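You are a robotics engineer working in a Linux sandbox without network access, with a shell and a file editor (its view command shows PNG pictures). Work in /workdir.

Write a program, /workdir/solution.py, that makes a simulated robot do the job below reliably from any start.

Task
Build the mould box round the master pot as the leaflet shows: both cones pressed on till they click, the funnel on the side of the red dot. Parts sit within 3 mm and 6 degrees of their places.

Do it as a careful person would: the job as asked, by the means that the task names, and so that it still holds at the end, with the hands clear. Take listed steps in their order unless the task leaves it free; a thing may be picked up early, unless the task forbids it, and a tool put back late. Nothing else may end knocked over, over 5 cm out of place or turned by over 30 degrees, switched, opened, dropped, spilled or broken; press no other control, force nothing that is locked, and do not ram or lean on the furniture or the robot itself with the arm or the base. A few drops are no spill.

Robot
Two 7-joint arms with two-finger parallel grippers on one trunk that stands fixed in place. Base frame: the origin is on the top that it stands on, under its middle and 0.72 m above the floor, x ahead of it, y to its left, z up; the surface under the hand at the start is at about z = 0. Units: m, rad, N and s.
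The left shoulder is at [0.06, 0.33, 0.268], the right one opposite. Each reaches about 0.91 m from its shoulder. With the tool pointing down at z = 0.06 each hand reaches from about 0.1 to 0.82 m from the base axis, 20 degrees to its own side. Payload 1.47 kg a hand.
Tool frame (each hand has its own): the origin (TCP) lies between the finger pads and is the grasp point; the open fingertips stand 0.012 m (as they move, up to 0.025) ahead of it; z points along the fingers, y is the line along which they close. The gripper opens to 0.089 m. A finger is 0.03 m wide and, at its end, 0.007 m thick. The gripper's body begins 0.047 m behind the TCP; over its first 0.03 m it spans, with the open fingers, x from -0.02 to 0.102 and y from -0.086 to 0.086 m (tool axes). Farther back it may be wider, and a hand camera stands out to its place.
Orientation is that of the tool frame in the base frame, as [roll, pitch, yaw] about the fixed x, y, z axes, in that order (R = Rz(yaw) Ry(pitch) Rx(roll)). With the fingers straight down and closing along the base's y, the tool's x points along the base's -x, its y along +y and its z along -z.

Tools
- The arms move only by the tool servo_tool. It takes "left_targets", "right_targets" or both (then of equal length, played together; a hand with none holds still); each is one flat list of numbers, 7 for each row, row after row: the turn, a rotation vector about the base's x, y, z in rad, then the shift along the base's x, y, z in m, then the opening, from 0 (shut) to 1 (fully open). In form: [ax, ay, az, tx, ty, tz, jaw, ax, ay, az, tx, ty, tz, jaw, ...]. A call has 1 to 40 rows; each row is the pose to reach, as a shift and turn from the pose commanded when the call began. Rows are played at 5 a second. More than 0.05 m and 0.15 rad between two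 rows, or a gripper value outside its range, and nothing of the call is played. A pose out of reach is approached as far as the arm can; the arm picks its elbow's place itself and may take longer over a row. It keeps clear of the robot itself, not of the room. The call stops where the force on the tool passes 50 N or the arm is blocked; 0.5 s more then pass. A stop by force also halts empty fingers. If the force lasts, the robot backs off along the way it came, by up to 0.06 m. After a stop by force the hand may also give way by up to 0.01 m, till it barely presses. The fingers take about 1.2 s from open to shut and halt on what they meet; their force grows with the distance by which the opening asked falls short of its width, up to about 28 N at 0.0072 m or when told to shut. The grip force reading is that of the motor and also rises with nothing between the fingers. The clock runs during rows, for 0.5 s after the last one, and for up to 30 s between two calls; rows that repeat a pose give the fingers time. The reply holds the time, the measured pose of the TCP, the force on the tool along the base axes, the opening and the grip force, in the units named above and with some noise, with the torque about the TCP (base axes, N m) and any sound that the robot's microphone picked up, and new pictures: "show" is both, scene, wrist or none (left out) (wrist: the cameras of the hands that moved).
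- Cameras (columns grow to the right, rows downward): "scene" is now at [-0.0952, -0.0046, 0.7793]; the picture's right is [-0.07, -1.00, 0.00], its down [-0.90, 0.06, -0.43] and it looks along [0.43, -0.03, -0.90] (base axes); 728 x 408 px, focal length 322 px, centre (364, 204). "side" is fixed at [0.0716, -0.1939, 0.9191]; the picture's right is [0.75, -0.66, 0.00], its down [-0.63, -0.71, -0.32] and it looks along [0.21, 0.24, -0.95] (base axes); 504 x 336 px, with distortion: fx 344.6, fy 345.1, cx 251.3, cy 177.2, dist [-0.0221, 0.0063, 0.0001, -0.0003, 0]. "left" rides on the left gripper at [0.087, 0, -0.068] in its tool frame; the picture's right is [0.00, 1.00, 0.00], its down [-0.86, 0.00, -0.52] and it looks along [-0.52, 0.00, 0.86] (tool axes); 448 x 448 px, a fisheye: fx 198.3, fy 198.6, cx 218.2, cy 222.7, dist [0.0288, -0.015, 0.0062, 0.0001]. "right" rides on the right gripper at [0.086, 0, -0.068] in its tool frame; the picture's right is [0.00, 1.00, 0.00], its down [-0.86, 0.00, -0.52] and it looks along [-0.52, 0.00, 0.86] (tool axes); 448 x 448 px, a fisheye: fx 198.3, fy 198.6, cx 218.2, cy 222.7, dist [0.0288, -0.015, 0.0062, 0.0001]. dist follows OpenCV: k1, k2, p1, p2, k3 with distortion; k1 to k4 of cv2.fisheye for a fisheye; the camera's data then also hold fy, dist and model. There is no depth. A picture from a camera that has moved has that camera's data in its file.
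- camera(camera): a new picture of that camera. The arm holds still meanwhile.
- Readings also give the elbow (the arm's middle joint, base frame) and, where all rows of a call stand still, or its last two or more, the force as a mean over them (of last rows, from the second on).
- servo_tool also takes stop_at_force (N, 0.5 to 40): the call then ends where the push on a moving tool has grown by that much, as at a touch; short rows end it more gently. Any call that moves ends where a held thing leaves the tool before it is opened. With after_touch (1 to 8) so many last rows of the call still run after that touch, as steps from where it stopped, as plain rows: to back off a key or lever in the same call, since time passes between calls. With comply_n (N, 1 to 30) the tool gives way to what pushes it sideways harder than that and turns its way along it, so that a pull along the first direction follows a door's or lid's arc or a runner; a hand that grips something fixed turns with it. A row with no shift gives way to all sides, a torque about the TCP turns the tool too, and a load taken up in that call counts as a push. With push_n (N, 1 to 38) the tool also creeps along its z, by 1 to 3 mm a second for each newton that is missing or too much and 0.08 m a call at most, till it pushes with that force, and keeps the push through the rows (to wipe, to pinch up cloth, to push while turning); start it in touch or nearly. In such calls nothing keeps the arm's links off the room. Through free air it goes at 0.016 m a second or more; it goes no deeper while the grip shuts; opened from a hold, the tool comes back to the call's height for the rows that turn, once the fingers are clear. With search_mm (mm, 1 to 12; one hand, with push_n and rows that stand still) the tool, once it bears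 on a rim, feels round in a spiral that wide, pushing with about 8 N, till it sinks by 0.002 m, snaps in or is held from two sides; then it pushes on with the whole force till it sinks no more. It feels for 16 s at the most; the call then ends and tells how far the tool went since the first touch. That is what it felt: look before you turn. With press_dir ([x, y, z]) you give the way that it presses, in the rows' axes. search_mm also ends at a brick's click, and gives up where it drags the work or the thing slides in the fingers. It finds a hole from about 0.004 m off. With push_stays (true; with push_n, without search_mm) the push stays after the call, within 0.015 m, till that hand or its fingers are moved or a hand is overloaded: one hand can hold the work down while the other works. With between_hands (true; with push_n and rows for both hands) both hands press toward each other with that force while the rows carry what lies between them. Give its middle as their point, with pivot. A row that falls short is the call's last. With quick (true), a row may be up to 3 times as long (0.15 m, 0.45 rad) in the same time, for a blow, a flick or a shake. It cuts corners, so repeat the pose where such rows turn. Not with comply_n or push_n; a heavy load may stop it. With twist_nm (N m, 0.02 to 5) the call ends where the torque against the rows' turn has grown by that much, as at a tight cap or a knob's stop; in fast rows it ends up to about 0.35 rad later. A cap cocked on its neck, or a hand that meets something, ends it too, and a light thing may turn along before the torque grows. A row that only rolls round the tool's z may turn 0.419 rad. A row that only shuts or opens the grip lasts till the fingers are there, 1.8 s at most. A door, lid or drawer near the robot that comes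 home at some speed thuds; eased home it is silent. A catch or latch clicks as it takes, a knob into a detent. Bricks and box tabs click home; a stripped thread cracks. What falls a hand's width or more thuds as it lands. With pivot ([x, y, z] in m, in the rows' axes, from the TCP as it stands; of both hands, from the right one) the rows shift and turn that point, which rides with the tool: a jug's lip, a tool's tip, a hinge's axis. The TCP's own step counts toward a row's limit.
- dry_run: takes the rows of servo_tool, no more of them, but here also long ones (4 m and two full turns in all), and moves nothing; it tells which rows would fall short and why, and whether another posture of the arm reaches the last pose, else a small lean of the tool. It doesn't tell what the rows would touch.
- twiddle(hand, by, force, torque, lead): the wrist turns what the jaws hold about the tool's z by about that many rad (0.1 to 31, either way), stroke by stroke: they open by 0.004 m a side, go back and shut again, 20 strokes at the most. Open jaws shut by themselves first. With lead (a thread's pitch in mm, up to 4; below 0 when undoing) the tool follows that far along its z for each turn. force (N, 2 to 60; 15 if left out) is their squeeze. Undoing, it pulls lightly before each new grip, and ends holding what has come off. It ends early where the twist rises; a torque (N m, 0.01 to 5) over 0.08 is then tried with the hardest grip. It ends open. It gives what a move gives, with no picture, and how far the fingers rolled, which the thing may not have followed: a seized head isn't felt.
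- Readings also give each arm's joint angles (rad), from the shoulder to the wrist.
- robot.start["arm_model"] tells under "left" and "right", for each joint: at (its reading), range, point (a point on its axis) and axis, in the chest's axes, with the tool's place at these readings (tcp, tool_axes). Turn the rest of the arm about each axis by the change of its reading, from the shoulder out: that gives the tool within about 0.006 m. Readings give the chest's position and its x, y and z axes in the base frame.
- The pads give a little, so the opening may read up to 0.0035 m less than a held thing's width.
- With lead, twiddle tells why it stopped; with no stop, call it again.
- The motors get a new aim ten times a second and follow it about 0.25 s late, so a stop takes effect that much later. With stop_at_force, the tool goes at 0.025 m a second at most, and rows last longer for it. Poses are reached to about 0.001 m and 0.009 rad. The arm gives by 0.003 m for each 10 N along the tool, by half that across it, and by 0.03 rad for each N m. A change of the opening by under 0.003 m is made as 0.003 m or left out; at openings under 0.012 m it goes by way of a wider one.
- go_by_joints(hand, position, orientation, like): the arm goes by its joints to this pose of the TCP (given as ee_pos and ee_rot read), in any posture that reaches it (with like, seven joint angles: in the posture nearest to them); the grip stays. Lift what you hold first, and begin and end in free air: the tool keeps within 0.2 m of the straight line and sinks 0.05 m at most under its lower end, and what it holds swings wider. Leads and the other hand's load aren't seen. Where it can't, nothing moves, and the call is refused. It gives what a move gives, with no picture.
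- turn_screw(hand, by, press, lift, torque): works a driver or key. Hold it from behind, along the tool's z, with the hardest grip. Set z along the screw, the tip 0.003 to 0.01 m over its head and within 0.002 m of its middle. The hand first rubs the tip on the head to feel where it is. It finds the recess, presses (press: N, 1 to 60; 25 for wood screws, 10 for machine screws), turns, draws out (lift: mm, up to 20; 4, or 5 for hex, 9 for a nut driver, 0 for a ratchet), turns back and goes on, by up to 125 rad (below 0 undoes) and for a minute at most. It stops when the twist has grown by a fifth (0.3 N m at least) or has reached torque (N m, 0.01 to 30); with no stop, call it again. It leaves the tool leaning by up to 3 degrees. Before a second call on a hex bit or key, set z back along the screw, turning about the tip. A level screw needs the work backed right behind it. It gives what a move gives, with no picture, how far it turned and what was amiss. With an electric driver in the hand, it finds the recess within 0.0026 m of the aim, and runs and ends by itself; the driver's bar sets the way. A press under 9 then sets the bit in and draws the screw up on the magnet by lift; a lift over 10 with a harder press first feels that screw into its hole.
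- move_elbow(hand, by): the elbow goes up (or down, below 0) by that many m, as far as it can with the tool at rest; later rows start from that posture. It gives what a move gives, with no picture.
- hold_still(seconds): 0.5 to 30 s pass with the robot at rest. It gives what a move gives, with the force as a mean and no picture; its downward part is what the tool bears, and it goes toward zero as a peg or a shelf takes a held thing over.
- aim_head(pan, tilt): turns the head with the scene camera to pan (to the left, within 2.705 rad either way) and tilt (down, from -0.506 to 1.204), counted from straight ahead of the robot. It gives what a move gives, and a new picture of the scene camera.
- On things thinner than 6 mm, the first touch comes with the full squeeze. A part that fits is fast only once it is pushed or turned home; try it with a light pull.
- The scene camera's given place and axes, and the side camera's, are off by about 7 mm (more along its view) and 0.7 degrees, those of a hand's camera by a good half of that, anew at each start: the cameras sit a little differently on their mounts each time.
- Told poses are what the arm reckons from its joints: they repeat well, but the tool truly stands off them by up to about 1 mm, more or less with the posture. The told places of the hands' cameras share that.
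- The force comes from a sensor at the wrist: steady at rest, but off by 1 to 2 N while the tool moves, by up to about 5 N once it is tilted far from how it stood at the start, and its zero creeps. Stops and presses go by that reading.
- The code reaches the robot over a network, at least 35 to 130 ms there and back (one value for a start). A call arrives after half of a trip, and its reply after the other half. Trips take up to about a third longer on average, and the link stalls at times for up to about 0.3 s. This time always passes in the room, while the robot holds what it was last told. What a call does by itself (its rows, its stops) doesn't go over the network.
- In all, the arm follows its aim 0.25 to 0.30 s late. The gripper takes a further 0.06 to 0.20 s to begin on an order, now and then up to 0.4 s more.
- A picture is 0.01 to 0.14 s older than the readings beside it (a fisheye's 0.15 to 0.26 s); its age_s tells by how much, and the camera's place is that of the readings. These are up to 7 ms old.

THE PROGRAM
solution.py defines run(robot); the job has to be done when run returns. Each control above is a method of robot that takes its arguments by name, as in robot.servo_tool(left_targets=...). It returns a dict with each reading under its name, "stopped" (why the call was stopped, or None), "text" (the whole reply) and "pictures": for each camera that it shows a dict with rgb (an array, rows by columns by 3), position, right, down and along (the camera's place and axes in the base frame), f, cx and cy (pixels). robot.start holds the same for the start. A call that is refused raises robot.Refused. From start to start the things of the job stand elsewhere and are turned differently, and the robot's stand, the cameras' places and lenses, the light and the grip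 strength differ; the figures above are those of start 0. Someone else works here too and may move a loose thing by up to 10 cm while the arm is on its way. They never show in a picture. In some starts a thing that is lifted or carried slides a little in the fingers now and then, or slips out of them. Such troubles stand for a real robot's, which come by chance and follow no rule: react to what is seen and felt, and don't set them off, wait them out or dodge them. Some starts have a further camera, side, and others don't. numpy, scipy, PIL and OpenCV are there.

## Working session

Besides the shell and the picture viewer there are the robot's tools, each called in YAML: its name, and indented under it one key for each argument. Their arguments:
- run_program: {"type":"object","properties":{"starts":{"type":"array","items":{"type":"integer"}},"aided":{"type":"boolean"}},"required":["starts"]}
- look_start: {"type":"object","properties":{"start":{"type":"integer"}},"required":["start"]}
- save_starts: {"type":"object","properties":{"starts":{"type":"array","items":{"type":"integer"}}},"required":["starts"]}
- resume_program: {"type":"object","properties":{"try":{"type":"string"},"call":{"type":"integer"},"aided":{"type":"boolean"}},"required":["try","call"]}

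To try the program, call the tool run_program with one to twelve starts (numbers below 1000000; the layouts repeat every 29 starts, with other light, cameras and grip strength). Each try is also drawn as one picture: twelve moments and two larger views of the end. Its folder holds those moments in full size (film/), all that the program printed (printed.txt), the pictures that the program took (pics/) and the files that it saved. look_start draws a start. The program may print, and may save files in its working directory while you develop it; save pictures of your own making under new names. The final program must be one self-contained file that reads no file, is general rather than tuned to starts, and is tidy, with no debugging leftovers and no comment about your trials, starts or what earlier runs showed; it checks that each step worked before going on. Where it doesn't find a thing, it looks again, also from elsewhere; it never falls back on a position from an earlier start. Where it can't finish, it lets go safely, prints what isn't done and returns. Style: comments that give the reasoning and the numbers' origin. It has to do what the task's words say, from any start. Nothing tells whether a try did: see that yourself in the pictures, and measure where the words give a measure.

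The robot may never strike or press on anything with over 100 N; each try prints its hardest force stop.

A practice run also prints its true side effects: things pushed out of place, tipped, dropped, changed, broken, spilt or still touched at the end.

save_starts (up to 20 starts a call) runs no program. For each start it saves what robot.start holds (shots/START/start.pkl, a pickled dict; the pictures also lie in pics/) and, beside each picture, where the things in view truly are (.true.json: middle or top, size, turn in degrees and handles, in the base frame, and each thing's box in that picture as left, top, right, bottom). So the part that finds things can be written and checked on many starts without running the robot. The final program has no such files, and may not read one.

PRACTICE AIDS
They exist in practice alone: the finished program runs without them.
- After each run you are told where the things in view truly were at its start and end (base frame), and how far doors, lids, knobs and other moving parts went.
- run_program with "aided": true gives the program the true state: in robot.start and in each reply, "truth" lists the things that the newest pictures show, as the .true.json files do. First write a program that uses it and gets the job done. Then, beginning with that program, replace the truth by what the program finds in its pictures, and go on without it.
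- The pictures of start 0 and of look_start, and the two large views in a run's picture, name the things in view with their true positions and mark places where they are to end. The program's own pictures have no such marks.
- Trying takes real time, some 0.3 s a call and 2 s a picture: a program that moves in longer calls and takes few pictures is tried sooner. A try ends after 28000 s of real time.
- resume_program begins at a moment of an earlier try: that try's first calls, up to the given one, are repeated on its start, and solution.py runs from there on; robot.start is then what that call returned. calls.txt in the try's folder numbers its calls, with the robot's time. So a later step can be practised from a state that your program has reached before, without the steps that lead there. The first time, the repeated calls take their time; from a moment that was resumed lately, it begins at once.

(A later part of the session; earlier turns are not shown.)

```bash
cd /workdir && cat src/a_geometry.py
```

```text
"""Build the mould box round the master pot, in the leaflet's order.

    cones -> pot -> long walls -> short walls -> bridge -> weight pin -> funnel

The scene camera gives a rough map.  Everything precise comes from the hand cameras:
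the known outlines of the parts are fitted to the edges in their pictures.  Just before
a part is put in, the held part and its seat are measured in one and the same picture,
so errors of the arm and of the camera's mount cancel.  The last millimetres are felt.

Poses are 4 x 4 matrices.  Lengths are in metres, except outlines, which are given in
millimetres.  The parts' measures were taken from calibrated pictures of the kit.
"""
import contextlib
import itertools
from collections import namedtuple

import cv2
import numpy as np
from scipy.ndimage import gaussian_filter1d
from scipy.spatial import cKDTree
from scipy.spatial.transform import Rotation

MM = 1e-3
DEG = np.pi / 180
UP = np.array([0.0, 0.0, 1.0])
FINGERS_DOWN = np.diag([1.0, -1, -1, 1])


# --------------------------------------------------------------------------- poses

def frame(shift=(0, 0, 0), turn=(0, 0, 0)):
    """A pose from a shift and a rotation vector."""
    pose = np.eye(4)
    pose[:3, :3] = cv2.Rodrigues(np.array(turn, float))[0]
    pose[:3, 3] = shift
    return pose


def spot(x=0.0, y=0.0, z=0.0, yaw=0.0):
    return frame((x, y, z), (0, 0, yaw))


def inverse(pose):
    return np.linalg.inv(pose)


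def carry(pose, points):
    return points @ pose[:3, :3].T + pose[:3, 3]


def shifted(pose, shift):
    return frame(shift) @ pose


def raised(pose, height):
    return shifted(pose, UP * height)


def backed(tool, distance):
    """A tool pose drawn back as steeply upward as the plane between its pads allows."""
    return shifted(tool, unit(UP - tool[2, 1] * tool[:3, 1]) * distance)


def turned(pose, turn, about):
    """The pose turned by a rotation vector (base axes) about a point."""
    return frame(about, turn) @ shifted(pose, -np.asarray(about))


def turn_between(start, end):
    return Rotation.from_matrix(end[:3, :3] @ start[:3, :3].T).as_rotvec()


def norm(vector):
    return np.linalg.norm(vector, axis=-1)


def unit(vector):
    return vector / (norm(vector)[..., None] + 1e-12)


def wrap(angle):
    return (angle + np.pi) % (2 * np.pi) - np.pi


def azimuth(vector):
    return np.arctan2(vector[1], vector[0])


def level(angle):
    return np.array([np.cos(angle), np.sin(angle), 0.0])


def lean_of(pose):
    """The angle between a part's own z axis and the vertical."""
    return np.arccos(np.clip(pose[2, 2], -1, 1))


def tool_pose(position, heading, tilt=0.0):
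    """Fingers down and the camera toward `heading`; a positive tilt lifts the camera's side."""
    return spot(*position, heading) @ frame(turn=(0, -tilt, 0)) @ FINGERS_DOWN


def lean_turn(tool):
    """The rotation vector that has taken a tool's fingers away from straight down."""
    return unit(np.cross(tool[:3, 2], UP)) * np.arccos(np.clip(-tool[2, 2], -1, 1))


def upright(tool):
    return turned(tool, -lean_turn(tool), tool[:3, 3])


def between(start, end, share):
    pose = frame(turn=turn_between(start, end) * share) @ start
    pose[:3, 3] = start[:3, 3] + (end[:3, 3] - start[:3, 3]) * share
    return pose


def apart(first, second):
    """The distance and the angle between two poses."""
    return np.array([norm(first[:3, 3] - second[:3, 3]), norm(turn_between(first, second))])


def box_span(origin, rays, low, high):
    """Where rays enter and leave an axis-aligned box (they miss it if enter > leave)."""
    rays = np.where(np.abs(rays) < 1e-9, 1e-9, rays)
    first, second = (low - origin) / rays, (high - origin) / rays
    return np.minimum(first, second).max(-1), np.maximum(first, second).min(-1)


# --------------------------------------------------------------------------- shapes

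class Shape:
    """An anticlockwise outline in the x-z plane, either extruded along y or spun round z.

    The origin is the middle of the bottom.  `tint` names the colour channel in which
    the shape stands out; `marks` are further edges on its top, as (channel, points,
    tangents, outward directions).
    """

    def __init__(self, half_outline, tint, thickness=None, marks=()):
        half = np.array(half_outline, float) * MM
        self.outline = np.vstack([half, half[::-1] * [-1, 1]])
        self.tint, self.marks, self.spun = tint, marks, thickness is None
        width = half[:, 0].max()
        self.depth = width if self.spun else thickness * MM / 2
        self.low = np.array([-width, -self.depth, half[:, 1].min()])
        self.high = np.array([width, self.depth, half[:, 1].max()])
        self.box = np.array([[self.low, self.high]])
        self.middle = (self.low + self.high) / 2
        self.radius = norm(self.high - self.middle)
        self.sides = np.roll(self.outline, -1, 0) - self.outline
        self.normals = unit(self.sides[:, ::-1] * [1, -1])
        self.ridges = self._spun_ridges(len(half)) if self.spun else self._extruded_ridges()
        self.skin = self._skin()

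    def _spun_ridges(self, count):
        rows = []
        for i in range(count):
            radius, height = self.outline[i]
            for angle in np.linspace(0, 2 * np.pi, max(12, int(radius * 2400)), endpoint=False):
                out = level(angle)
                faces = [out * n[0] + UP * n[1] for n in (self.normals[i - 1], self.normals[i])]
                if self._convex(i):
                    rows.append([out * radius + UP * height, np.cross(UP, out), *faces])
        return np.array(rows)

    def _extruded_ridges(self):
        rows, across = [], np.array([0.0, 1.0, 0.0])

        def lift(flat):
            return np.array([flat[0], 0.0, flat[1]])

        for i, corner in enumerate(self.outline):
            side, face = lift(self.sides[i]), lift(self.normals[i])
            for share in spread(norm(side), 5 * MM):
                for sign in (-1, 1):
                    point = lift(corner) + side * share + across * sign * self.depth
                    rows.append([point, unit(side), face, across * sign])
            if self._convex(i):
                # A wall's ends are only 6 mm wide but tell where it is lengthwise: sample densely.
                for share in spread(2 * self.depth, max(self.depth / 6, 1.2 * MM)):
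                    point = lift(corner) + across * (2 * share - 1) * (self.depth - 0.8 * MM)
                    rows.append([point, across, lift(self.normals[i - 1]), face])
        return np.array(rows)

    def _convex(self, i):
        return self.sides[i - 1] @ self.normals[i] > 0

    def _skin(self):
        """Points on the surface, 5 mm apart (10 on large things): the shape as an obstacle."""
        pitch = 5 * MM if self.radius < 0.125 else 10 * MM
        counts = np.ceil((self.high - self.low) / pitch).astype(int) + 1
        axes = [np.linspace(*span) for span in zip(self.low, self.high, counts)]
        grid = np.stack(np.meshgrid(*axes), -1).reshape(-1, 3)
        gap = self.distance(grid)
        return np.vstack([grid[(gap < 1e-6) & (gap > -0.8 * pitch)], self.ridges[:, 0]])

    def distance(self, points):
        """Signed distance of points (in the shape's frame) from its surface."""
        first = np.hypot(points[..., 0], points[..., 1]) if self.spun else points[..., 0]
        offset = np.stack([first, points[..., 2]], -1)[..., None, :] - self.outline
        share = np.clip((offset * self.sides).sum(-1) / (self.sides ** 2).sum(-1), 0, 1)
        gap = norm(offset - share[..., None] * self.sides).min(-1)
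        rise = np.where(self.sides[:, 1] == 0, 1e-12, self.sides[:, 1])
        along = offset[..., 1] / rise
        passed = (offset[..., 1] > 0) != (offset[..., 1] > self.sides[:, 1])
        inside = (passed & (offset[..., 0] < along * self.sides[:, 0])).sum(-1) % 2 == 1
        gap = np.where(inside, -gap, gap)
        return gap if self.spun else np.maximum(gap, np.abs(points[..., 1]) - self.depth)

    def edges(self, eye, creases=False):
        """The edges seen from `eye`, as a list like `marks`: silhouette, marks, creases."""
        point, tangent, first, second = self.ridges.transpose(1, 0, 2)
        facing = [((eye - point) * face).sum(1) > 0 for face in (first, second)]
        ridges = np.stack([point, tangent, unit(first + second)], 1)
        rim = list(ridges[facing[0] != facing[1]])
        if self.spun:
            rim += self._flanks(eye)
        found = [(self.tint, *np.array(rim).transpose(1, 0, 2))]
        found += [mark for mark in self.marks if eye[2] > mark[1][0, 2]]
        if creases:
            chosen = facing[0] & facing[1] & (np.abs(tangent[:, 1]) > 0.9)
            found.append(("crease", *ridges[chosen].transpose(1, 0, 2)))
        return found

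    def _flanks(self, eye):
        """The lines along which the sight grazes each cone-shaped section."""
        rows = []
        for i in range(len(self.outline) // 2 - 1):
            (radius, height), side, face = self.outline[i], self.sides[i], self.normals[i]
            if face[0] < 0.05:
                continue
            cosine = (radius - face[1] * (eye[2] - height) / face[0]) / (norm(eye[:2]) + 1e-9)
            for sign in (-1, 1) if abs(cosine) < 1 else ():
                out = level(azimuth(eye) + sign * np.arccos(cosine))
                slope = out * side[0] + UP * side[1]
                for share in spread(norm(side), 2 * MM):
                    rows.append([out * radius + UP * height + slope * share, unit(slope),
                                 out * face[0] + UP * face[1]])
        return rows

    def blocks(self, eye, points, beyond=False):
        """Which sight lines from the eye to the points (or on beyond them) meet the shape."""
        rays = points - eye
        enter, leave = box_span(eye, rays, self.low, self.high)
        enter = np.maximum(enter, 1.0 if beyond else 0.0)
        leave = leave if beyond else np.minimum(leave, 1.0)
        hit = enter < leave
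        if hit.any():
            steps = np.linspace(enter[hit], leave[hit], 14, axis=1)[:, 1:-1, None]
            hit[hit] = (self.distance(eye + steps * rays[hit, None]) < 0).any(1)
        return hit


def spread(length, spacing):
    """Evenly spread shares of a length, clear of its ends."""
    count = max(1, int(round(length / spacing)))
    return (np.arange(count) + 0.5) / count


def disc_mark(tint, x, z, radius):
    out = np.array([level(a) for a in np.linspace(0, 2 * np.pi, 24, endpoint=False)])
    return tint, (np.array([x, 0, z]) + radius * out) * MM, np.cross(UP, out), out


def groove_marks():
    """The upper edges of the four grooves (6.5 mm wide) between their crossings."""
    rows = []
    for along, across, offset, reach in (((1, 0, 0), (0, 1, 0), 44, 46), ((0, 1, 0), (1, 0, 0), 53, 37)):
        along, across = np.array(along, float), np.array(across, float)
        for side, edge in itertools.product((-1, 1), repeat=2):
            for step in [*np.linspace(-reach, reach, 14), -reach - 17, reach + 17]:
                point = along * step + across * (side * offset + edge * 3.25) + UP * 16
                rows.append([point * MM, along, across * edge])
    return ("dark", *np.array(rows).transpose(1, 0, 2))


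# The plate's x axis points at the red dot, the bridge's at the funnel's hole.
PLATE = Shape([(95, 0), (95, 16)], "dark", 150, [groove_marks(), disc_mark("red", 77.5, 16, 11)])
BOSS = Shape([(22.5, 16), (21, 26)], None)
PEG = Shape([(2.5, 0), (2.5, 7.5)], None)
RACK = Shape([(85, 0), (85, 16)], "wood", 194)
HOLDER = Shape([(55, 0), (55, 19)], "wood", 30)
COLUMN = Shape([(50, 0), (50, 400)], None)      # the trunk, or an arm's pedestal
CONE = Shape([(7.9, 0), (6.7, 17.2), (5, 19), (2.4, 20)], "blue")
POT = Shape([(25.3, 0), (25.3, 32), (23.1, 39), (17.7, 44), (11.5, 45.5), (11.5, 48)], "green")
LONG_WALL = Shape([(70, 0), (70, 84), (58, 84), (56.5, 80), (56.5, 42), (49.5, 42), (49.5, 80), (48, 84)],
                  "yellow", 6)
SHORT_WALL = Shape([(40.5, 0), (40.5, 42), (47.5, 42), (47.5, 0), (61, 0), (61, 84), (18, 84), (18, 76)],
                   "teal", 6)
BRIDGE = Shape([(57, 8), (57, 0), (64, 0), (64, 24)], "sage", 34,
               [disc_mark("dark", 0, 24, 4.4), disc_mark("dark", 36, 24, 7.3)])
PIN = Shape([(2, 0), (3.3, 1.5), (3.3, 40), (10, 40), (10, 59), (9, 60)], "brass")
FUNNEL = Shape([(5.3, 0), (6.4, 1.5), (6.4, 12), (9.3, 12), (20, 29.5), (20, 42)], "red")

WALLS = (LONG_WALL, SHORT_WALL)

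PLATE_TOP = 16 * MM
RED_DOT = Shape([(11, 0), (11, 0.2)], "red"), spot(77.5 * MM, 0, PLATE_TOP)
BOSS_TOP = 26.5 * MM
PEGS = (spot(36 * MM, 27 * MM, PLATE_TOP), spot(-36 * MM, -27 * MM, PLATE_TOP))

# The walls stand 55 mm apart in the rack, 4 mm above the table, the long ones first.
RACK_SLOTS = [(shape, spot(0, y * MM, 4 * MM)) for shape, y in
              ((LONG_WALL, -82.5), (LONG_WALL, -27.5), (SHORT_WALL, 27.5), (SHORT_WALL, 82.5))]


# --------------------------------------------------------------------------- the gripper

FULL_OPENING = 0.0887
FINGER_WIDTH = 0.030
AMPLE = 0.02        # more clearance than this makes no difference


def tip_ahead(opening):
    """How far the fingertips stand ahead of the TCP; the linkage swings them on an arc."""
    return np.interp(opening, [0, 0.013, 0.027, 0.04, 0.053, 0.071, 0.089],
                     [0.0243, 0.0247, 0.0246, 0.0236, 0.0219, 0.018, 0.012])


def gripper_boxes(opening):
    """The gripper as boxes (low corner, high corner) in the tool frame; the pads come first."""
    tip, pad = tip_ahead(opening) / MM, opening / 2 / MM
    boxes = []
    for (x, y, z) in (((-15, 15), (pad, pad + 7), (tip - 20, tip)),            # pad
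                      ((-15, 15), (pad, pad + 12), (tip - 45, tip - 19)),      # finger
                      ((-15, 15), (pad, pad + 26), (-50, tip - 42)),           # its hinge
                      ((-8, 8), (pad, min(pad + 48, 86)), (-85, tip - 58))):   # knuckle
        boxes += [(x, y, z), (x, (-y[1], -y[0]), z)]
    boxes += [((-23, 33), (-53, 53), (-85, -47)),       # body
              ((-38, 38), (-53, 53), (-160, -85)),
              ((-58, -35), (-20, 20), (-125, -85)),     # block on its back
              ((30, 108), (-23, 23), (-130, -47)),      # camera and bracket
              ((-48, 48), (-48, 48), (-290, -160))]     # wrist
    return np.array(boxes, float).transpose(0, 2, 1) * MM


def clearances(pose, boxes, obstacles):
    """Each box's least distance from obstacle points (negative: inside), up to AMPLE."""
    points = carry(inverse(pose), obstacles)
    near = ((points > boxes[:, 0].min(0) - AMPLE) & (points < boxes[:, 1].max(0) + AMPLE)).all(1)
    return box_distances(boxes, points[near, None]).min(0, initial=AMPLE)


def box_distances(boxes, points):
    outside = np.maximum(boxes[:, 0] - points, points - boxes[:, 1])
    return norm(np.maximum(outside, 0)) + np.minimum(outside.max(-1), 0)


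def lowest_points(pose, boxes, axis=UP):
    """The height of each box's lowest corner, or its like along another axis."""
    return axis @ pose[:3, 3] + (boxes * (axis @ pose[:3, :3])).min(1).sum(1)


def gap_between(first, second):
    """The least distance between two grippers, each given as (pose, opening), up to AMPLE."""
    shares = np.stack(np.meshgrid(*[np.linspace(0, 1, 5)] * 3), -1).reshape(-1, 1, 3)
    gaps = []
    for (pose, opening), (other, other_opening) in ((first, second), (second, first)):
        low, high = gripper_boxes(other_opening).transpose(1, 0, 2)
        points = carry(other, (low + shares * (high - low)).reshape(-1, 3))
        gaps.append(clearances(pose, gripper_boxes(opening), points).min())
    return min(gaps)
```

```bash
cd /workdir && cat src/b_vision.py
```

```text
# --------------------------------------------------------------------------- pictures

# Channels, as weights of red, green and blue; they are linear across a blurred edge.  Where
# the weights add up to zero they ignore grey things and shadows.  The pale bridge needs a
# share of brightness too, to stand out from the yellow walls, but none on its shaded faces.
CHANNELS = {"blue": (-0.5, -0.5, 1), "green": (-0.5, 1, -0.5), "red": (1, -0.5, -0.5),
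            "yellow": (-0.5, 1, -0.5), "teal": (-1, 0.5, 0.5), "brass": (0.5, 0.5, -1),
            "sage": (-0.7, 1.7, -0.7), "olive": (0, 1.2, -1.2), "wood": (0.7, 0, -0.7),
            "dark": (-1 / 3,) * 3, "crease": (1 / 3,) * 3}
IN_SHADE = {"sage": "olive"}
# Colour classes after white balance: hue from, hue to (degrees), saturation from, to.
CLASSES = {"blue": (200, 240, 0.36, 1), "green": (100, 150, 0.33, 1), "red": (345, 372, 0.5, 1),
           "yellow": (39.5, 60, 0.46, 1), "teal": (143, 198, 0.2, 1), "brass": (36, 54, 0.42, 1),
           "sage": (58, 112, 0.045, 0.3), "wood": (22, 39, 0.24, 0.6)}


class View:
    """A picture and its camera.  A hand's camera is placed by its `mount` on the tool."""

    def __init__(self, picture, tool=None, mount=None, opening=None):
        axes = np.stack([picture[key] for key in ("right", "down", "along")], 1)
        told = frame(picture["position"], Rotation.from_matrix(axes).as_rotvec())
        self.pose = told if tool is None else tool @ mount
        self.tool, self.opening = tool, opening
        self.focal = np.array([picture["f"], picture.get("fy", picture["f"])])
        self.centre = np.array([picture["cx"], picture["cy"]])
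        self.bend = picture["dist"] if picture.get("model") == "fisheye" else None
        rgb = picture["rgb"].astype(np.float32)
        self.size = np.array(rgb.shape[1::-1])
        self.rgb = rgb * (190 / self._white(rgb)).astype(np.float32)
        self._channels, self._hsv = {}, None

    def _white(self, rgb):
        """The table is the brightest large surface, and grey: it gives the white balance."""
        pixels = rgb[:int(len(rgb) * 0.75):2, ::2].reshape(-1, 3)
        pixels = pixels[np.ptp(pixels, axis=1) < 0.3 * pixels.max(1)]
        bright = pixels.mean(1)
        return np.median(pixels[bright >= 0.65 * np.percentile(bright, 93)], axis=0)

    @property
    def eye(self):
        return self.pose[:3, 3]

    def _stretch(self, angle):
        return 1 + sum(k * angle ** (2 * i + 2) for i, k in enumerate(self.bend))

    def pixels(self, points, pose=None):
        pose = self.pose if pose is None else pose
        local = (points - pose[:3, 3]) @ pose[:3, :3]
        if self.bend is None:
            scale = 1 / np.maximum(local[..., 2], 1e-6)
        else:
            radius = norm(local[..., :2]) + 1e-12
            angle = np.arctan2(radius, local[..., 2])
            scale = angle * self._stretch(angle) / radius
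        return self.centre + self.focal * local[..., :2] * scale[..., None]

    def rays(self, pixels):
        flat = (pixels - self.centre) / self.focal
        radius = norm(flat)[..., None] + 1e-12
        if self.bend is None:
            angle = np.arctan(radius)
        else:
            angle = radius
            for _ in range(5):
                angle = radius / self._stretch(angle)
        return np.concatenate([flat / radius * np.sin(angle), np.cos(angle)], -1) @ self.pose[:3, :3].T

    def on_level(self, pixels, height):
        """Where the pixels' rays meet a level plane."""
        rays = self.rays(pixels)
        return self.eye + rays * ((height - self.eye[2]) / np.minimum(rays[..., 2:], -1e-3))

    def shows(self, points):
        """Which points lie in the picture, and not behind the camera's own gripper."""
        pixels = self.pixels(points)
        inside = ((pixels > 2) & (pixels < self.size - 3)).all(-1)
        if self.bend is not None:
            inside &= norm(pixels - self.size / 2) < self.size[0] / 2 - 7
        if self.tool is not None:
            back = inverse(self.tool)
            eye = carry(back, self.eye)
            # The soft pads stand about a millimetre farther out than the reading says.
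            boxes, margin = gripper_boxes(self.opening + 2 * MM)[:9], np.array([0.7, 0, 0.7]) * MM
            enter, leave = box_span(eye, (carry(back, points) - eye)[..., None, :],
                                    boxes[:, 0] - margin, boxes[:, 1] + margin)
            inside &= ~((enter < leave) & (enter < 1) & (leave > 0)).any(-1)
        return inside

    def channel(self, tint):
        if tint not in self._channels:
            self._channels[tint] = self.rgb @ np.float32(CHANNELS[tint])
        return self._channels[tint]

    def mask(self, tint):
        """The pixels of a colour class."""
        if self._hsv is None:
            smooth = cv2.GaussianBlur(self.rgb, (0, 0), 0.7 if self.bend is None else 1.0)
            self._hsv = cv2.cvtColor(smooth, cv2.COLOR_RGB2HSV).transpose(2, 0, 1)
        hue, saturation, value = self._hsv
        first, last, least, most = CLASSES[tint]
        darkest = 80 if tint == "sage" else 30      # below that, grain makes up colours
        return (((hue - first) % 360 <= last - first) & (saturation >= least)
                & (saturation <= most) & (value > darkest))

    def sample(self, image, points):
        """An image's values at a 2-D array of points in space."""
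        return sample(image, self.pixels(points))

    def outlines(self, pixels, things):
        """Which pixels lie on the boxes of some things, widened by what their poses may be off."""
        rays, hit = self.rays(pixels), np.zeros(pixels.shape[:-1], bool)
        for shape, pose in things:
            eye = carry(inverse(pose), self.eye)
            margin = MM + 0.01 * norm(eye)
            enter, leave = box_span(eye, rays @ pose[:3, :3], shape.low - margin, shape.high + margin)
            hit |= (enter < leave) & (leave > 0)
        return hit

    def blobs(self, tint, height, smallest, largest, known=()):
        """Patches of a colour, off the known things, with an area between two bounds (m^2).

        Each is returned as its pixels' points on the level of `height`.
        """
        mask = self.mask(tint).astype(np.uint8)
        mask[mask > 0] = ~self.outlines(np.argwhere(mask)[:, ::-1], known)
        mask = cv2.morphologyEx(mask, cv2.MORPH_CLOSE, np.ones((3, 3), np.uint8))
        count, labels, stats, centres = cv2.connectedComponentsWithStats(mask)
        found = []
        for label in range(1, count):
            centre = self.on_level(centres[label], height)
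            pixel = norm(np.cross(*(self.rays(centres[label] + np.eye(2)) - self.rays(centres[label]))))
            area = stats[label, cv2.CC_STAT_AREA] * pixel * norm(centre - self.eye) ** 2
            if smallest < area < largest and stats[label, cv2.CC_STAT_AREA] > 5:
                found.append(self.on_level(np.argwhere(labels == label)[:, ::-1], height))
        return found


def sample(image, pixels, smoothness=cv2.INTER_LINEAR):
    pixels = np.clip(pixels, -10, 2000).astype(np.float32)
    return cv2.remap(image.astype(np.float32, copy=False), pixels[..., 0], pixels[..., 1], smoothness,
                     borderMode=cv2.BORDER_REPLICATE)


# --------------------------------------------------------------------------- fitting outlines

# A right fit has a merit of 0.6 to 0.9, or from 0.4 on where the fingers hide much of a small
# part.  A fit to half of a part comes to about 0.4, one to something else to about 0.2.
POOR_FIT, FAIR_FIT, GOOD_FIT = 0.28, 0.42, 0.5


def find_edges(view, tint, points, tangents, outward, reach):
    """Seek each model edge up to `reach` pixels across itself.

    Returns the pixels found, the directions of search and which edges were found.
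    """
    pixels = view.pixels(points)
    along = unit(view.pixels(points + 1e-4 * tangents) - pixels)
    across = along[:, ::-1] * [1, -1]
    across *= np.where(((view.pixels(points + 1e-4 * outward) - pixels) * across).sum(1) < 0, -1, 1)[:, None]
    steps = np.arange(-reach - 2, reach + 2.01, 0.5)
    line = pixels[:, None] + steps[:, None] * across[:, None]
    profiles = [np.mean([sample(view.channel(name), line + k * along[:, None], cv2.INTER_CUBIC)
                         for k in (-1, 0, 1)], axis=0) for name in {tint, IN_SHADE.get(tint, tint)}]
    # The channel falls on leaving the shape; at a crease either face may be the lighter.
    fall = (-2 * gaussian_filter1d(profiles, 1.5, axis=2, order=1)).max(0)
    fall = np.abs(fall) if tint == "crease" else fall
    before, here, after = fall[:, 2:-4], fall[:, 3:-3], fall[:, 4:-2]
    merit = np.where((here >= before) & (here > after), here, 0) * np.exp(-0.7 * (steps[3:-3] / reach) ** 2)
    best = np.arange(len(points)), merit.argmax(1)
    before, here, after = before[best], here[best], after[best]
    offset = steps[3:-3][best[1]] + 0.25 * np.clip((before - after) / (before - 2 * here + after - 1e-9), -1, 1)
    return pixels + offset[:, None] * across, across, (merit[best] > 0) & (here > 1.8)


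def coloured(shape, points):
    """Which of a shape's points have its colour: of the pin, only the head."""
    return points[:, 2] > (39 * MM if shape is PIN else -np.inf)


def seen_edges(view, shape, pose, others, reach, creases=False):
    """Match a shape's unhidden edges: (model points, pixels, directions, found, on the silhouette)."""
    eye = carry(inverse(pose), view.eye)
    matches = []
    for kind, (tint, points, tangents, outward) in enumerate(shape.edges(eye, creases)):
        # Test a point just off the edge: it must be in sight, and for a silhouette
        # nothing of the same colour may lie behind it.
        aside = unit(np.cross(tangents, eye - points))
        aside *= np.sign((aside * outward).sum(1))[:, None]
        probe = points + (aside * norm(points - eye)[:, None] / 200 if kind == 0 else unit(eye - points) * MM)
        probe = carry(pose, probe)
        keep = view.shows(probe) & coloured(shape, points)
        for other, place in [(shape, pose), *others]:
            if not keep.any():
                break
            back = inverse(place)
            origin, points_there = carry(back, view.eye), carry(back, probe[keep])
            slack = 0 if place is pose else 3 * MM      # what the shape stands on does not hide it
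            hidden = other.blocks(origin, points_there + unit(origin - points_there) * slack)
            if kind == 0 and other.tint == tint:
                hidden |= other.blocks(origin, points_there, beyond=True)
            keep[keep] = ~hidden
        if keep.any():
            turn = pose[:3, :3].T
            found = find_edges(view, tint, carry(pose, points[keep]), tangents[keep] @ turn, outward[keep] @ turn, reach)
            matches.append((points[keep], *found, np.full(keep.sum(), kind == 0)))
    return [np.concatenate(column) for column in zip(*matches)] if matches else None


class Fit:
    """Fit parameters so that shapes' edges lie on the pictures' edges.

    layout(x) lists (shape, pose) and lens(x), if given, is the camera's mount.
    `doubt` holds the parameters' standard deviations about zero, their prior value.
    Shading makes a silhouette look up to a pixel larger or smaller all round; this `swell`
    is fitted too, lest it be taken for distance.  The result has x, the first shape's
    pose, the `count` of edge points, and their `merit`, from 0 to 1 for a perfect match.
    """

    def __init__(self, views, layout, doubt, reaches, others=(), lens=None, creases=False):
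        self.layout, self.lens, self.doubt = layout, lens, np.array(doubt, float)
        self.x, self.swell = np.zeros(len(doubt)), 0.0
        for reach in reaches:
            self.matches = self._match(views, others, reach, creases)
            if not self.matches:
                break
            self.found, self.outer = (np.concatenate([match[k] for match in self.matches]) for k in (-2, -1))
            for _ in range(3):
                self._improve(max(0.35, reach / 4))
        self.pose = layout(self.x)[0][1]
        self.count = self.merit = 0
        if self.matches:
            self.count, self.merit = len(self.found), np.mean(self.found / (1 + (self._misses(self.x) / 0.5) ** 2))

    def _match(self, views, others, reach, creases):
        things, matches = self.layout(self.x), []
        for view in views:
            if self.lens:
                view.pose = view.tool @ self.lens(self.x)
            for i, thing in enumerate(things):
                match = seen_edges(view, *thing, [*others, *things[:i], *things[i + 1:]], reach, creases)
                if match:
                    matches.append((view, i, *match))
        return matches

    def _misses(self, x):
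        things = self.layout(x)
        lens = self.lens(x) if self.lens else None
        return self.swell * self.outer + np.concatenate([
            ((view.pixels(carry(things[i][1], points), view.tool @ lens if self.lens else None) - pixels)
             * across).sum(1) for view, i, points, pixels, across, *_ in self.matches])

    def _improve(self, scale):
        """One Gauss-Newton step with Cauchy weights; an edge counts as good to 0.5 pixels."""
        miss, doubt = self._misses(self.x), np.append(self.doubt, 0.25)
        slopes = [(self._misses(self.x + step) - miss) * 1e3 for step in np.diag(self.doubt) * 1e-3]
        slopes, state = np.stack([*slopes, self.outer * doubt[-1]], 1), np.append(self.x, self.swell)
        weight = self.found / (1 + (miss / scale) ** 2) / 0.5 ** 2
        normal = slopes.T @ (slopes * weight[:, None]) + np.eye(len(state))
        state -= doubt * np.linalg.solve(normal, slopes.T @ (weight * miss) + state / doubt)
        self.x, self.swell = state[:-1], state[-1]


def fit_free(views, shape, guess, shift, turn, reaches, others=(), axes=np.eye(3), **options):
    """Fit one shape that may be off its guess by `shift` along and `turn` about three axes."""
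    doubt = np.maximum([*np.broadcast_to(shift, 3), *np.broadcast_to(turn, 3)], 1e-6)

    def fit_from(start, reaches):
        middle = carry(start, shape.middle)
        return Fit(views, lambda x: [(shape, shifted(turned(start, axes @ x[3:], middle), axes @ x[:3]))],
                   doubt, reaches, others, **options)

    fit = fit_from(guess, reaches)
    if shape is BRIDGE:
        # Its outline is the same end for end; only the 24 points round the funnel's hole tell.
        # Each point that is seen counts for or against, so a hole out of sight does no harm.
        other = fit_from(fit.pose @ spot(yaw=np.pi), reaches[-1:])
        if other.count * (other.merit - FAIR_FIT) > fit.count * (fit.merit - FAIR_FIT) + 4:
            return other
    return fit


# --------------------------------------------------------------------------- the rough map

def grid_on(origin, first, second, spans, pitch):
    """Points on a plane: rows run along `second`, columns along `first`."""
    columns, rows = (np.arange(low, high, pitch) for low, high in spans)
    return np.asarray(origin) + columns[None, :, None] * first + rows[:, None, None] * second


def best_match(image, template):
    _, score, _, corner = cv2.minMaxLoc(cv2.matchTemplate(image, template, cv2.TM_CCOEFF_NORMED))
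    return score, corner[::-1]


def find_plate(view):
    """The plate's pose from its pattern on the table: dark, with a light boss and a red dot."""
    pitch = 4 * MM
    table = grid_on(UP * PLATE_TOP, level(0), level(np.pi / 2), ((-0.05, 0.8), (-0.7, 0.7)), pitch)
    image = np.dstack([np.minimum(-view.sample(view.channel("dark"), table), 170),
                       view.sample(view.channel("red"), table)])
    best = 0.55, None
    for yaw in np.arange(0, 360, 5) * DEG:
        x, y, _ = grid_on((0, 0, 0), level(-yaw), level(np.pi / 2 - yaw), ((-0.104, 0.105),) * 2, pitch).T
        dark = (np.abs(x) < PLATE.high[0]) & (np.abs(y) < PLATE.high[1]) & (np.hypot(x, y) > BOSS.depth)
        template = np.dstack([170 - 110 * dark.T, 150 * (np.hypot(x - 77.5 * MM, y) < 11 * MM).T])
        score, (row, column) = best_match(image, template.astype(np.float32))
        if score > best[0]:
            best = score, spot(*table[row, column, :2] + 0.104, 0, yaw)
    return best[1]


def find_rack(view, plate):
    """The rack's pose: where its walls cover the yellow and the teal best."""
    masks = {shape: cv2.GaussianBlur(view.mask(shape.tint).astype(np.float32), (0, 0), 1.5)
             for shape in (LONG_WALL, SHORT_WALL)}
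    face = grid_on((0, 0, 0), level(0), UP, ((-0.058, 0.06), (0.045, 0.085)), 0.0128).reshape(-1, 3)

    def cover(pose):
        return np.mean([view.sample(masks[shape], carry(pose @ slot, face)[None]) for shape, slot in RACK_SLOTS])

    guesses = [spot(*points.mean(0)[:2], 0, yaw) @ spot(y=-0.055)
               for points in view.blobs("teal", 0.06, 8e-4, 300e-4)
               for yaw in np.arange(0, 360, 15) * DEG if norm(points.mean(0) - plate[:3, 3]) < 0.45]
    if not guesses:
        return None
    best = max(guesses, key=cover)
    for step in np.repeat([0.02, 0.01, 0.005, 0.0025], 3):
        best = max((best @ spot(x * step, y * step, 0, yaw * step * 8)
                    for x, y, yaw in itertools.product((0, -1, 1), repeat=3)), key=cover)
    return best if cover(best) > 0.45 else None


# The leaflet (420 x 295 mm) leans back by 30 degrees.  Its frame lies in the middle of its
# lower edge, with x pointing behind it.  Its drawings: mm to the right, mm up the sheet,
# half width, half height, darkness.
LEAFLET_UP = np.array([0.5, 0.0, 0.866])
LEAFLET_DRAWINGS = [(-102, 50, 42, 32, 0.7), (100, 47, 46, 37, 0.75), (-152, 220, 38, 24, 0.75),
                    *((right, 220, 38, 24, 0.45) for right in (-51, 50, 151)),
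                    *((right, 125, 30, 24, 0.35) for right in (-152, -51, 50, 151))]
LEAFLET = Shape([(210, 0), (210, 295)], None, 4)
LEAFLET_SHEET = frame(turn=(0, 30 * DEG, 0)) @ spot(yaw=np.pi / 2)


def find_leaflet(view, plate):
    """The leaflet's pose: where its sheet would have to stand to show its drawings so."""
    pitch = 7 * MM
    right, up, _ = grid_on((0, 0, 0), level(0), level(np.pi / 2), ((-210, 211), (0, 260)), pitch / MM).T
    template = sum(dark * (np.hypot((right - x) / a, (up - y) / b) < 1) for x, y, a, b, dark in LEAFLET_DRAWINGS)
    template = cv2.GaussianBlur(template.T.astype(np.float32), (0, 0), 0.8)
    darkness = cv2.GaussianBlur(view.channel("dark"), (0, 0), 1.2)
    best = 0.45, None
    for ahead, yaw in itertools.product(np.arange(0.08, 0.36, 0.005), np.arange(-15, 16, 2.5) * DEG):
        pose = spot(plate[0, 3] + ahead, plate[1, 3], 0, yaw)
        sheet = carry(pose, grid_on((0, 0, 0), level(-np.pi / 2), LEAFLET_UP, ((-0.45, 0.45), (0, 0.26)), pitch))
        score, (_, column) = best_match(view.sample(darkness, sheet), template)
        if score > best[0]:
            best = score, spot(*sheet[0, column + template.shape[1] // 2], yaw)
    return best[1]


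# --------------------------------------------------------------------------- loose parts

# The usual ways in which a part rests, as its lean (degrees), the most likely first, and the
# bounds of the area of its colour (cm^2).
RESTS = {CONE: [95, 0], POT: [0], PIN: [90], FUNNEL: [0, 65], BRIDGE: [0],
         LONG_WALL: [0], SHORT_WALL: [0], HOLDER: [0]}
AREAS = {CONE: (0.4, 8), POT: (6, 45), PIN: (0.5, 9), FUNNEL: (3.5, 25), BRIDGE: (8, 80),
         LONG_WALL: (7, 250), SHORT_WALL: (7, 250), HOLDER: (10, 70)}


def colour_centre(shape):
    return UP * {PIN: 50 * MM, FUNNEL: 28 * MM}.get(shape, shape.middle[2])


def resting(shape, lean, yaw, floor=0.0):
    """The part at rest, with the centre of its colour above the origin."""
    pose = spot(yaw=yaw) @ frame(turn=(0, lean * DEG, 0)) @ frame(-colour_centre(shape))
    return raised(pose, floor - carry(pose, shape.ridges[:, 0])[:, 2].min())


def main_axis(blob):
    return azimuth(np.linalg.eigh(np.cov(blob[:, :2].T))[1][:, 1])


def covers(view, shape, pose, blob):
    """The share of a blob's pixels that the shape accounts for."""
    back = inverse(pose)
    points = view.on_level(view.pixels(blob[::len(blob) // 150 + 1]), -0.001)
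    return shape.blocks(carry(back, view.eye), carry(back, points)).mean()


def pin_direction(view, head):
    """Which way a lying pin's head points.  The steel shaft is as grey as the table, so its
    edges are faint, but it shows as a streak that is lighter or darker than both its sides."""
    def streak(yaw):
        strip = grid_on(head, level(yaw + np.pi / 2), -level(yaw), ((-0.007, 0.007), (0.014, 0.046)), 0.7 * MM)
        strip = view.sample(view.channel("crease"), strip)
        sides = np.array([strip[:, 5:-5] - strip[:, :-10], strip[:, 5:-5] - strip[:, 10:]])
        return max(np.sqrt(np.maximum((sign * sides).min(0), 0)).mean(0).max() for sign in (1, -1))

    return max(np.arange(0, 360, 1.5) * DEG, key=streak)


def identify(view, shape, blob, floor, others):
    """Try each usual rest and each direction of a part on a blob; returns the best fit."""
    pixel = view.pixels(blob).mean(0)
    pixel_size = norm(blob.mean(0) - view.eye) / view.focal[0]
    reach = np.clip(0.3 * shape.radius / pixel_size, 3, 12)
    directions, doubt = np.arange(0, 360, 30) * DEG, 0.3
    if shape is PIN:
        directions, doubt = [pin_direction(view, view.on_level(pixel, floor + PIN.depth))], 0.01
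    if not shape.spun:      # an oblong part lies along the blob's main axis
        directions = [main_axis(blob) + turn for turn in (0, 0.1, -0.1)]

    def fit(guess, reaches):
        found = fit_free([view], shape, guess, (0.01, 0.01, 0), (0, 0, doubt), reaches, others)
        found.merit *= covers(view, shape, found.pose, blob) * (found.count > 8)
        return found

    fits = []
    for lean in RESTS[shape]:
        for yaw in [0] if shape.spun and lean == 0 else directions:
            pose = resting(shape, lean, yaw, floor)
            centre = carry(pose, colour_centre(shape))
            fits.append(fit(shifted(pose, view.on_level(pixel, centre[2]) - centre), [reach, 3]))
    fits.sort(key=lambda found: -found.merit)
    return max((fit(found.pose, [3, 2]) for found in fits[:4]), key=lambda found: found.merit)


def rough_poses(views, patches, shape, others):
    """Poses in which a part about fills a patch of pixels in each of several pictures.

    A random search: many guesses wander, in ever smaller steps, to where the part's points
    show its colour (or may be hidden) and the patches' sight lines meet the part's box.
    """
    chance = np.random.default_rng(0)
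    points = shape.skin[coloured(shape, shape.skin)] - colour_centre(shape)
    low, high, points = points.min(0), points.max(0), chance.choice(points, 120)
    across = [np.eye(3) - np.outer(ray, ray) for ray in map(View.rays, views, [patch.mean(0) for patch in patches])]
    centre = np.linalg.solve(sum(across), sum(part @ view.eye for part, view in zip(across, views)))
    tall = [thing for thing in others if thing[0] not in (PLATE, RACK, BOSS, PEG)]
    evidence = []
    for view, patch in zip(views, patches):
        grid = np.stack(np.meshgrid(*map(np.arange, view.size)), -1)
        distance = norm(centre - view.eye)
        hidden = view.outlines(grid, tall) | ~view.shows(view.eye + view.rays(grid) * distance)
        gaps = [cv2.distanceTransform(np.uint8(~mask), cv2.DIST_L2, 3) for mask in (view.mask(shape.tint), hidden)]
        evidence.append((view, np.minimum(gaps[0], gaps[1] + 1) * distance / view.focal[0],
                         view.rays(chance.choice(patch, 80))))

    def cost(turns, places):
        cloud = points @ turns.transpose(0, 2, 1) + places[:, None]
        total = np.maximum(-cloud[..., 2].min(1), 0)
        for view, gap, rays in evidence:
            enter, leave = box_span((view.eye - places)[:, None] @ turns, rays @ turns, low, high)
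            total += sample(gap, view.pixels(cloud)).mean(1) + np.clip(enter - leave, 0, 0.4 * shape.radius).mean(1)
        return total

    turns, places = Rotation.random(500, random_state=0).as_matrix(), np.tile(centre, (500, 1))
    costs = cost(turns, places)
    for step in np.geomspace(0.3, 0.01, 90):
        new_turns = Rotation.from_rotvec(chance.normal(0, step, places.shape)).as_matrix() @ turns
        new_places = places + chance.normal(0, step * 0.5 * shape.radius, places.shape)
        new_costs = cost(new_turns, new_places)
        better = new_costs < costs
        turns[better], places[better], costs[better] = new_turns[better], new_places[better], new_costs[better]
        kept = np.argsort(costs)[:max(40, int(len(costs) * 0.96))]
        turns, places, costs = turns[kept], places[kept], costs[kept]
    poses = []
    for turn, place in zip(turns, places):      # keep those that differ by more than half turns
        axes = [2] if shape.spun else [0, 1, 2]
        if all(np.abs((turn * pose[:3, :3]).sum(0))[axes].min() < 0.95 for pose in poses):
            poses.append(frame(place, Rotation.from_matrix(turn).as_rotvec()))
    return [pose @ frame(turn=(flip, 0, 0)) @ frame(-colour_centre(shape)) for pose in poses[:4] for flip in (0, np.pi)]


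def identify_tumbled(views, blobs, shape, likely, others):
    """Find a part's pose, whatever it is, from a blob in each of several pictures; returns the fit.

    The `likely` poses, such as its seat, win unless another fits clearly better.
    """
    def fit(guess, shift, turn, reaches, bonus):
        found = fit_free(views, shape, guess, shift, turn, reaches, others)
        cover = np.mean([covers(view, shape, found.pose, blob) for view, blob in zip(views, blobs)])
        sunk = carry(found.pose, shape.ridges[:, 0])[:, 2].min() < -5 * MM
        found.merit *= cover * bonus * (found.count > 20 and not sunk)
        return found

    patches = [view.pixels(blob) for view, blob in zip(views, blobs)]
    fits = [fit(pose, 0.005, 0.1, [8, 5, 3, 2], 1) for pose in rough_poses(views, patches, shape, others)]
    best = max(fits + [fit(pose, 0.001, 0.01, [4, 3, 2], 1.15) for pose in likely], key=lambda found: found.merit)
    trace("   tumbled:", np.round([found.merit for found in fits], 2), show(best.pose))  #DBG
    if shape.spun:      # give it the spin that `resting` would
        best.pose = spot(*best.pose[:3, 3], azimuth(best.pose[:3, 2])) @ frame(turn=(0, lean_of(best.pose), 0))
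    return best
```

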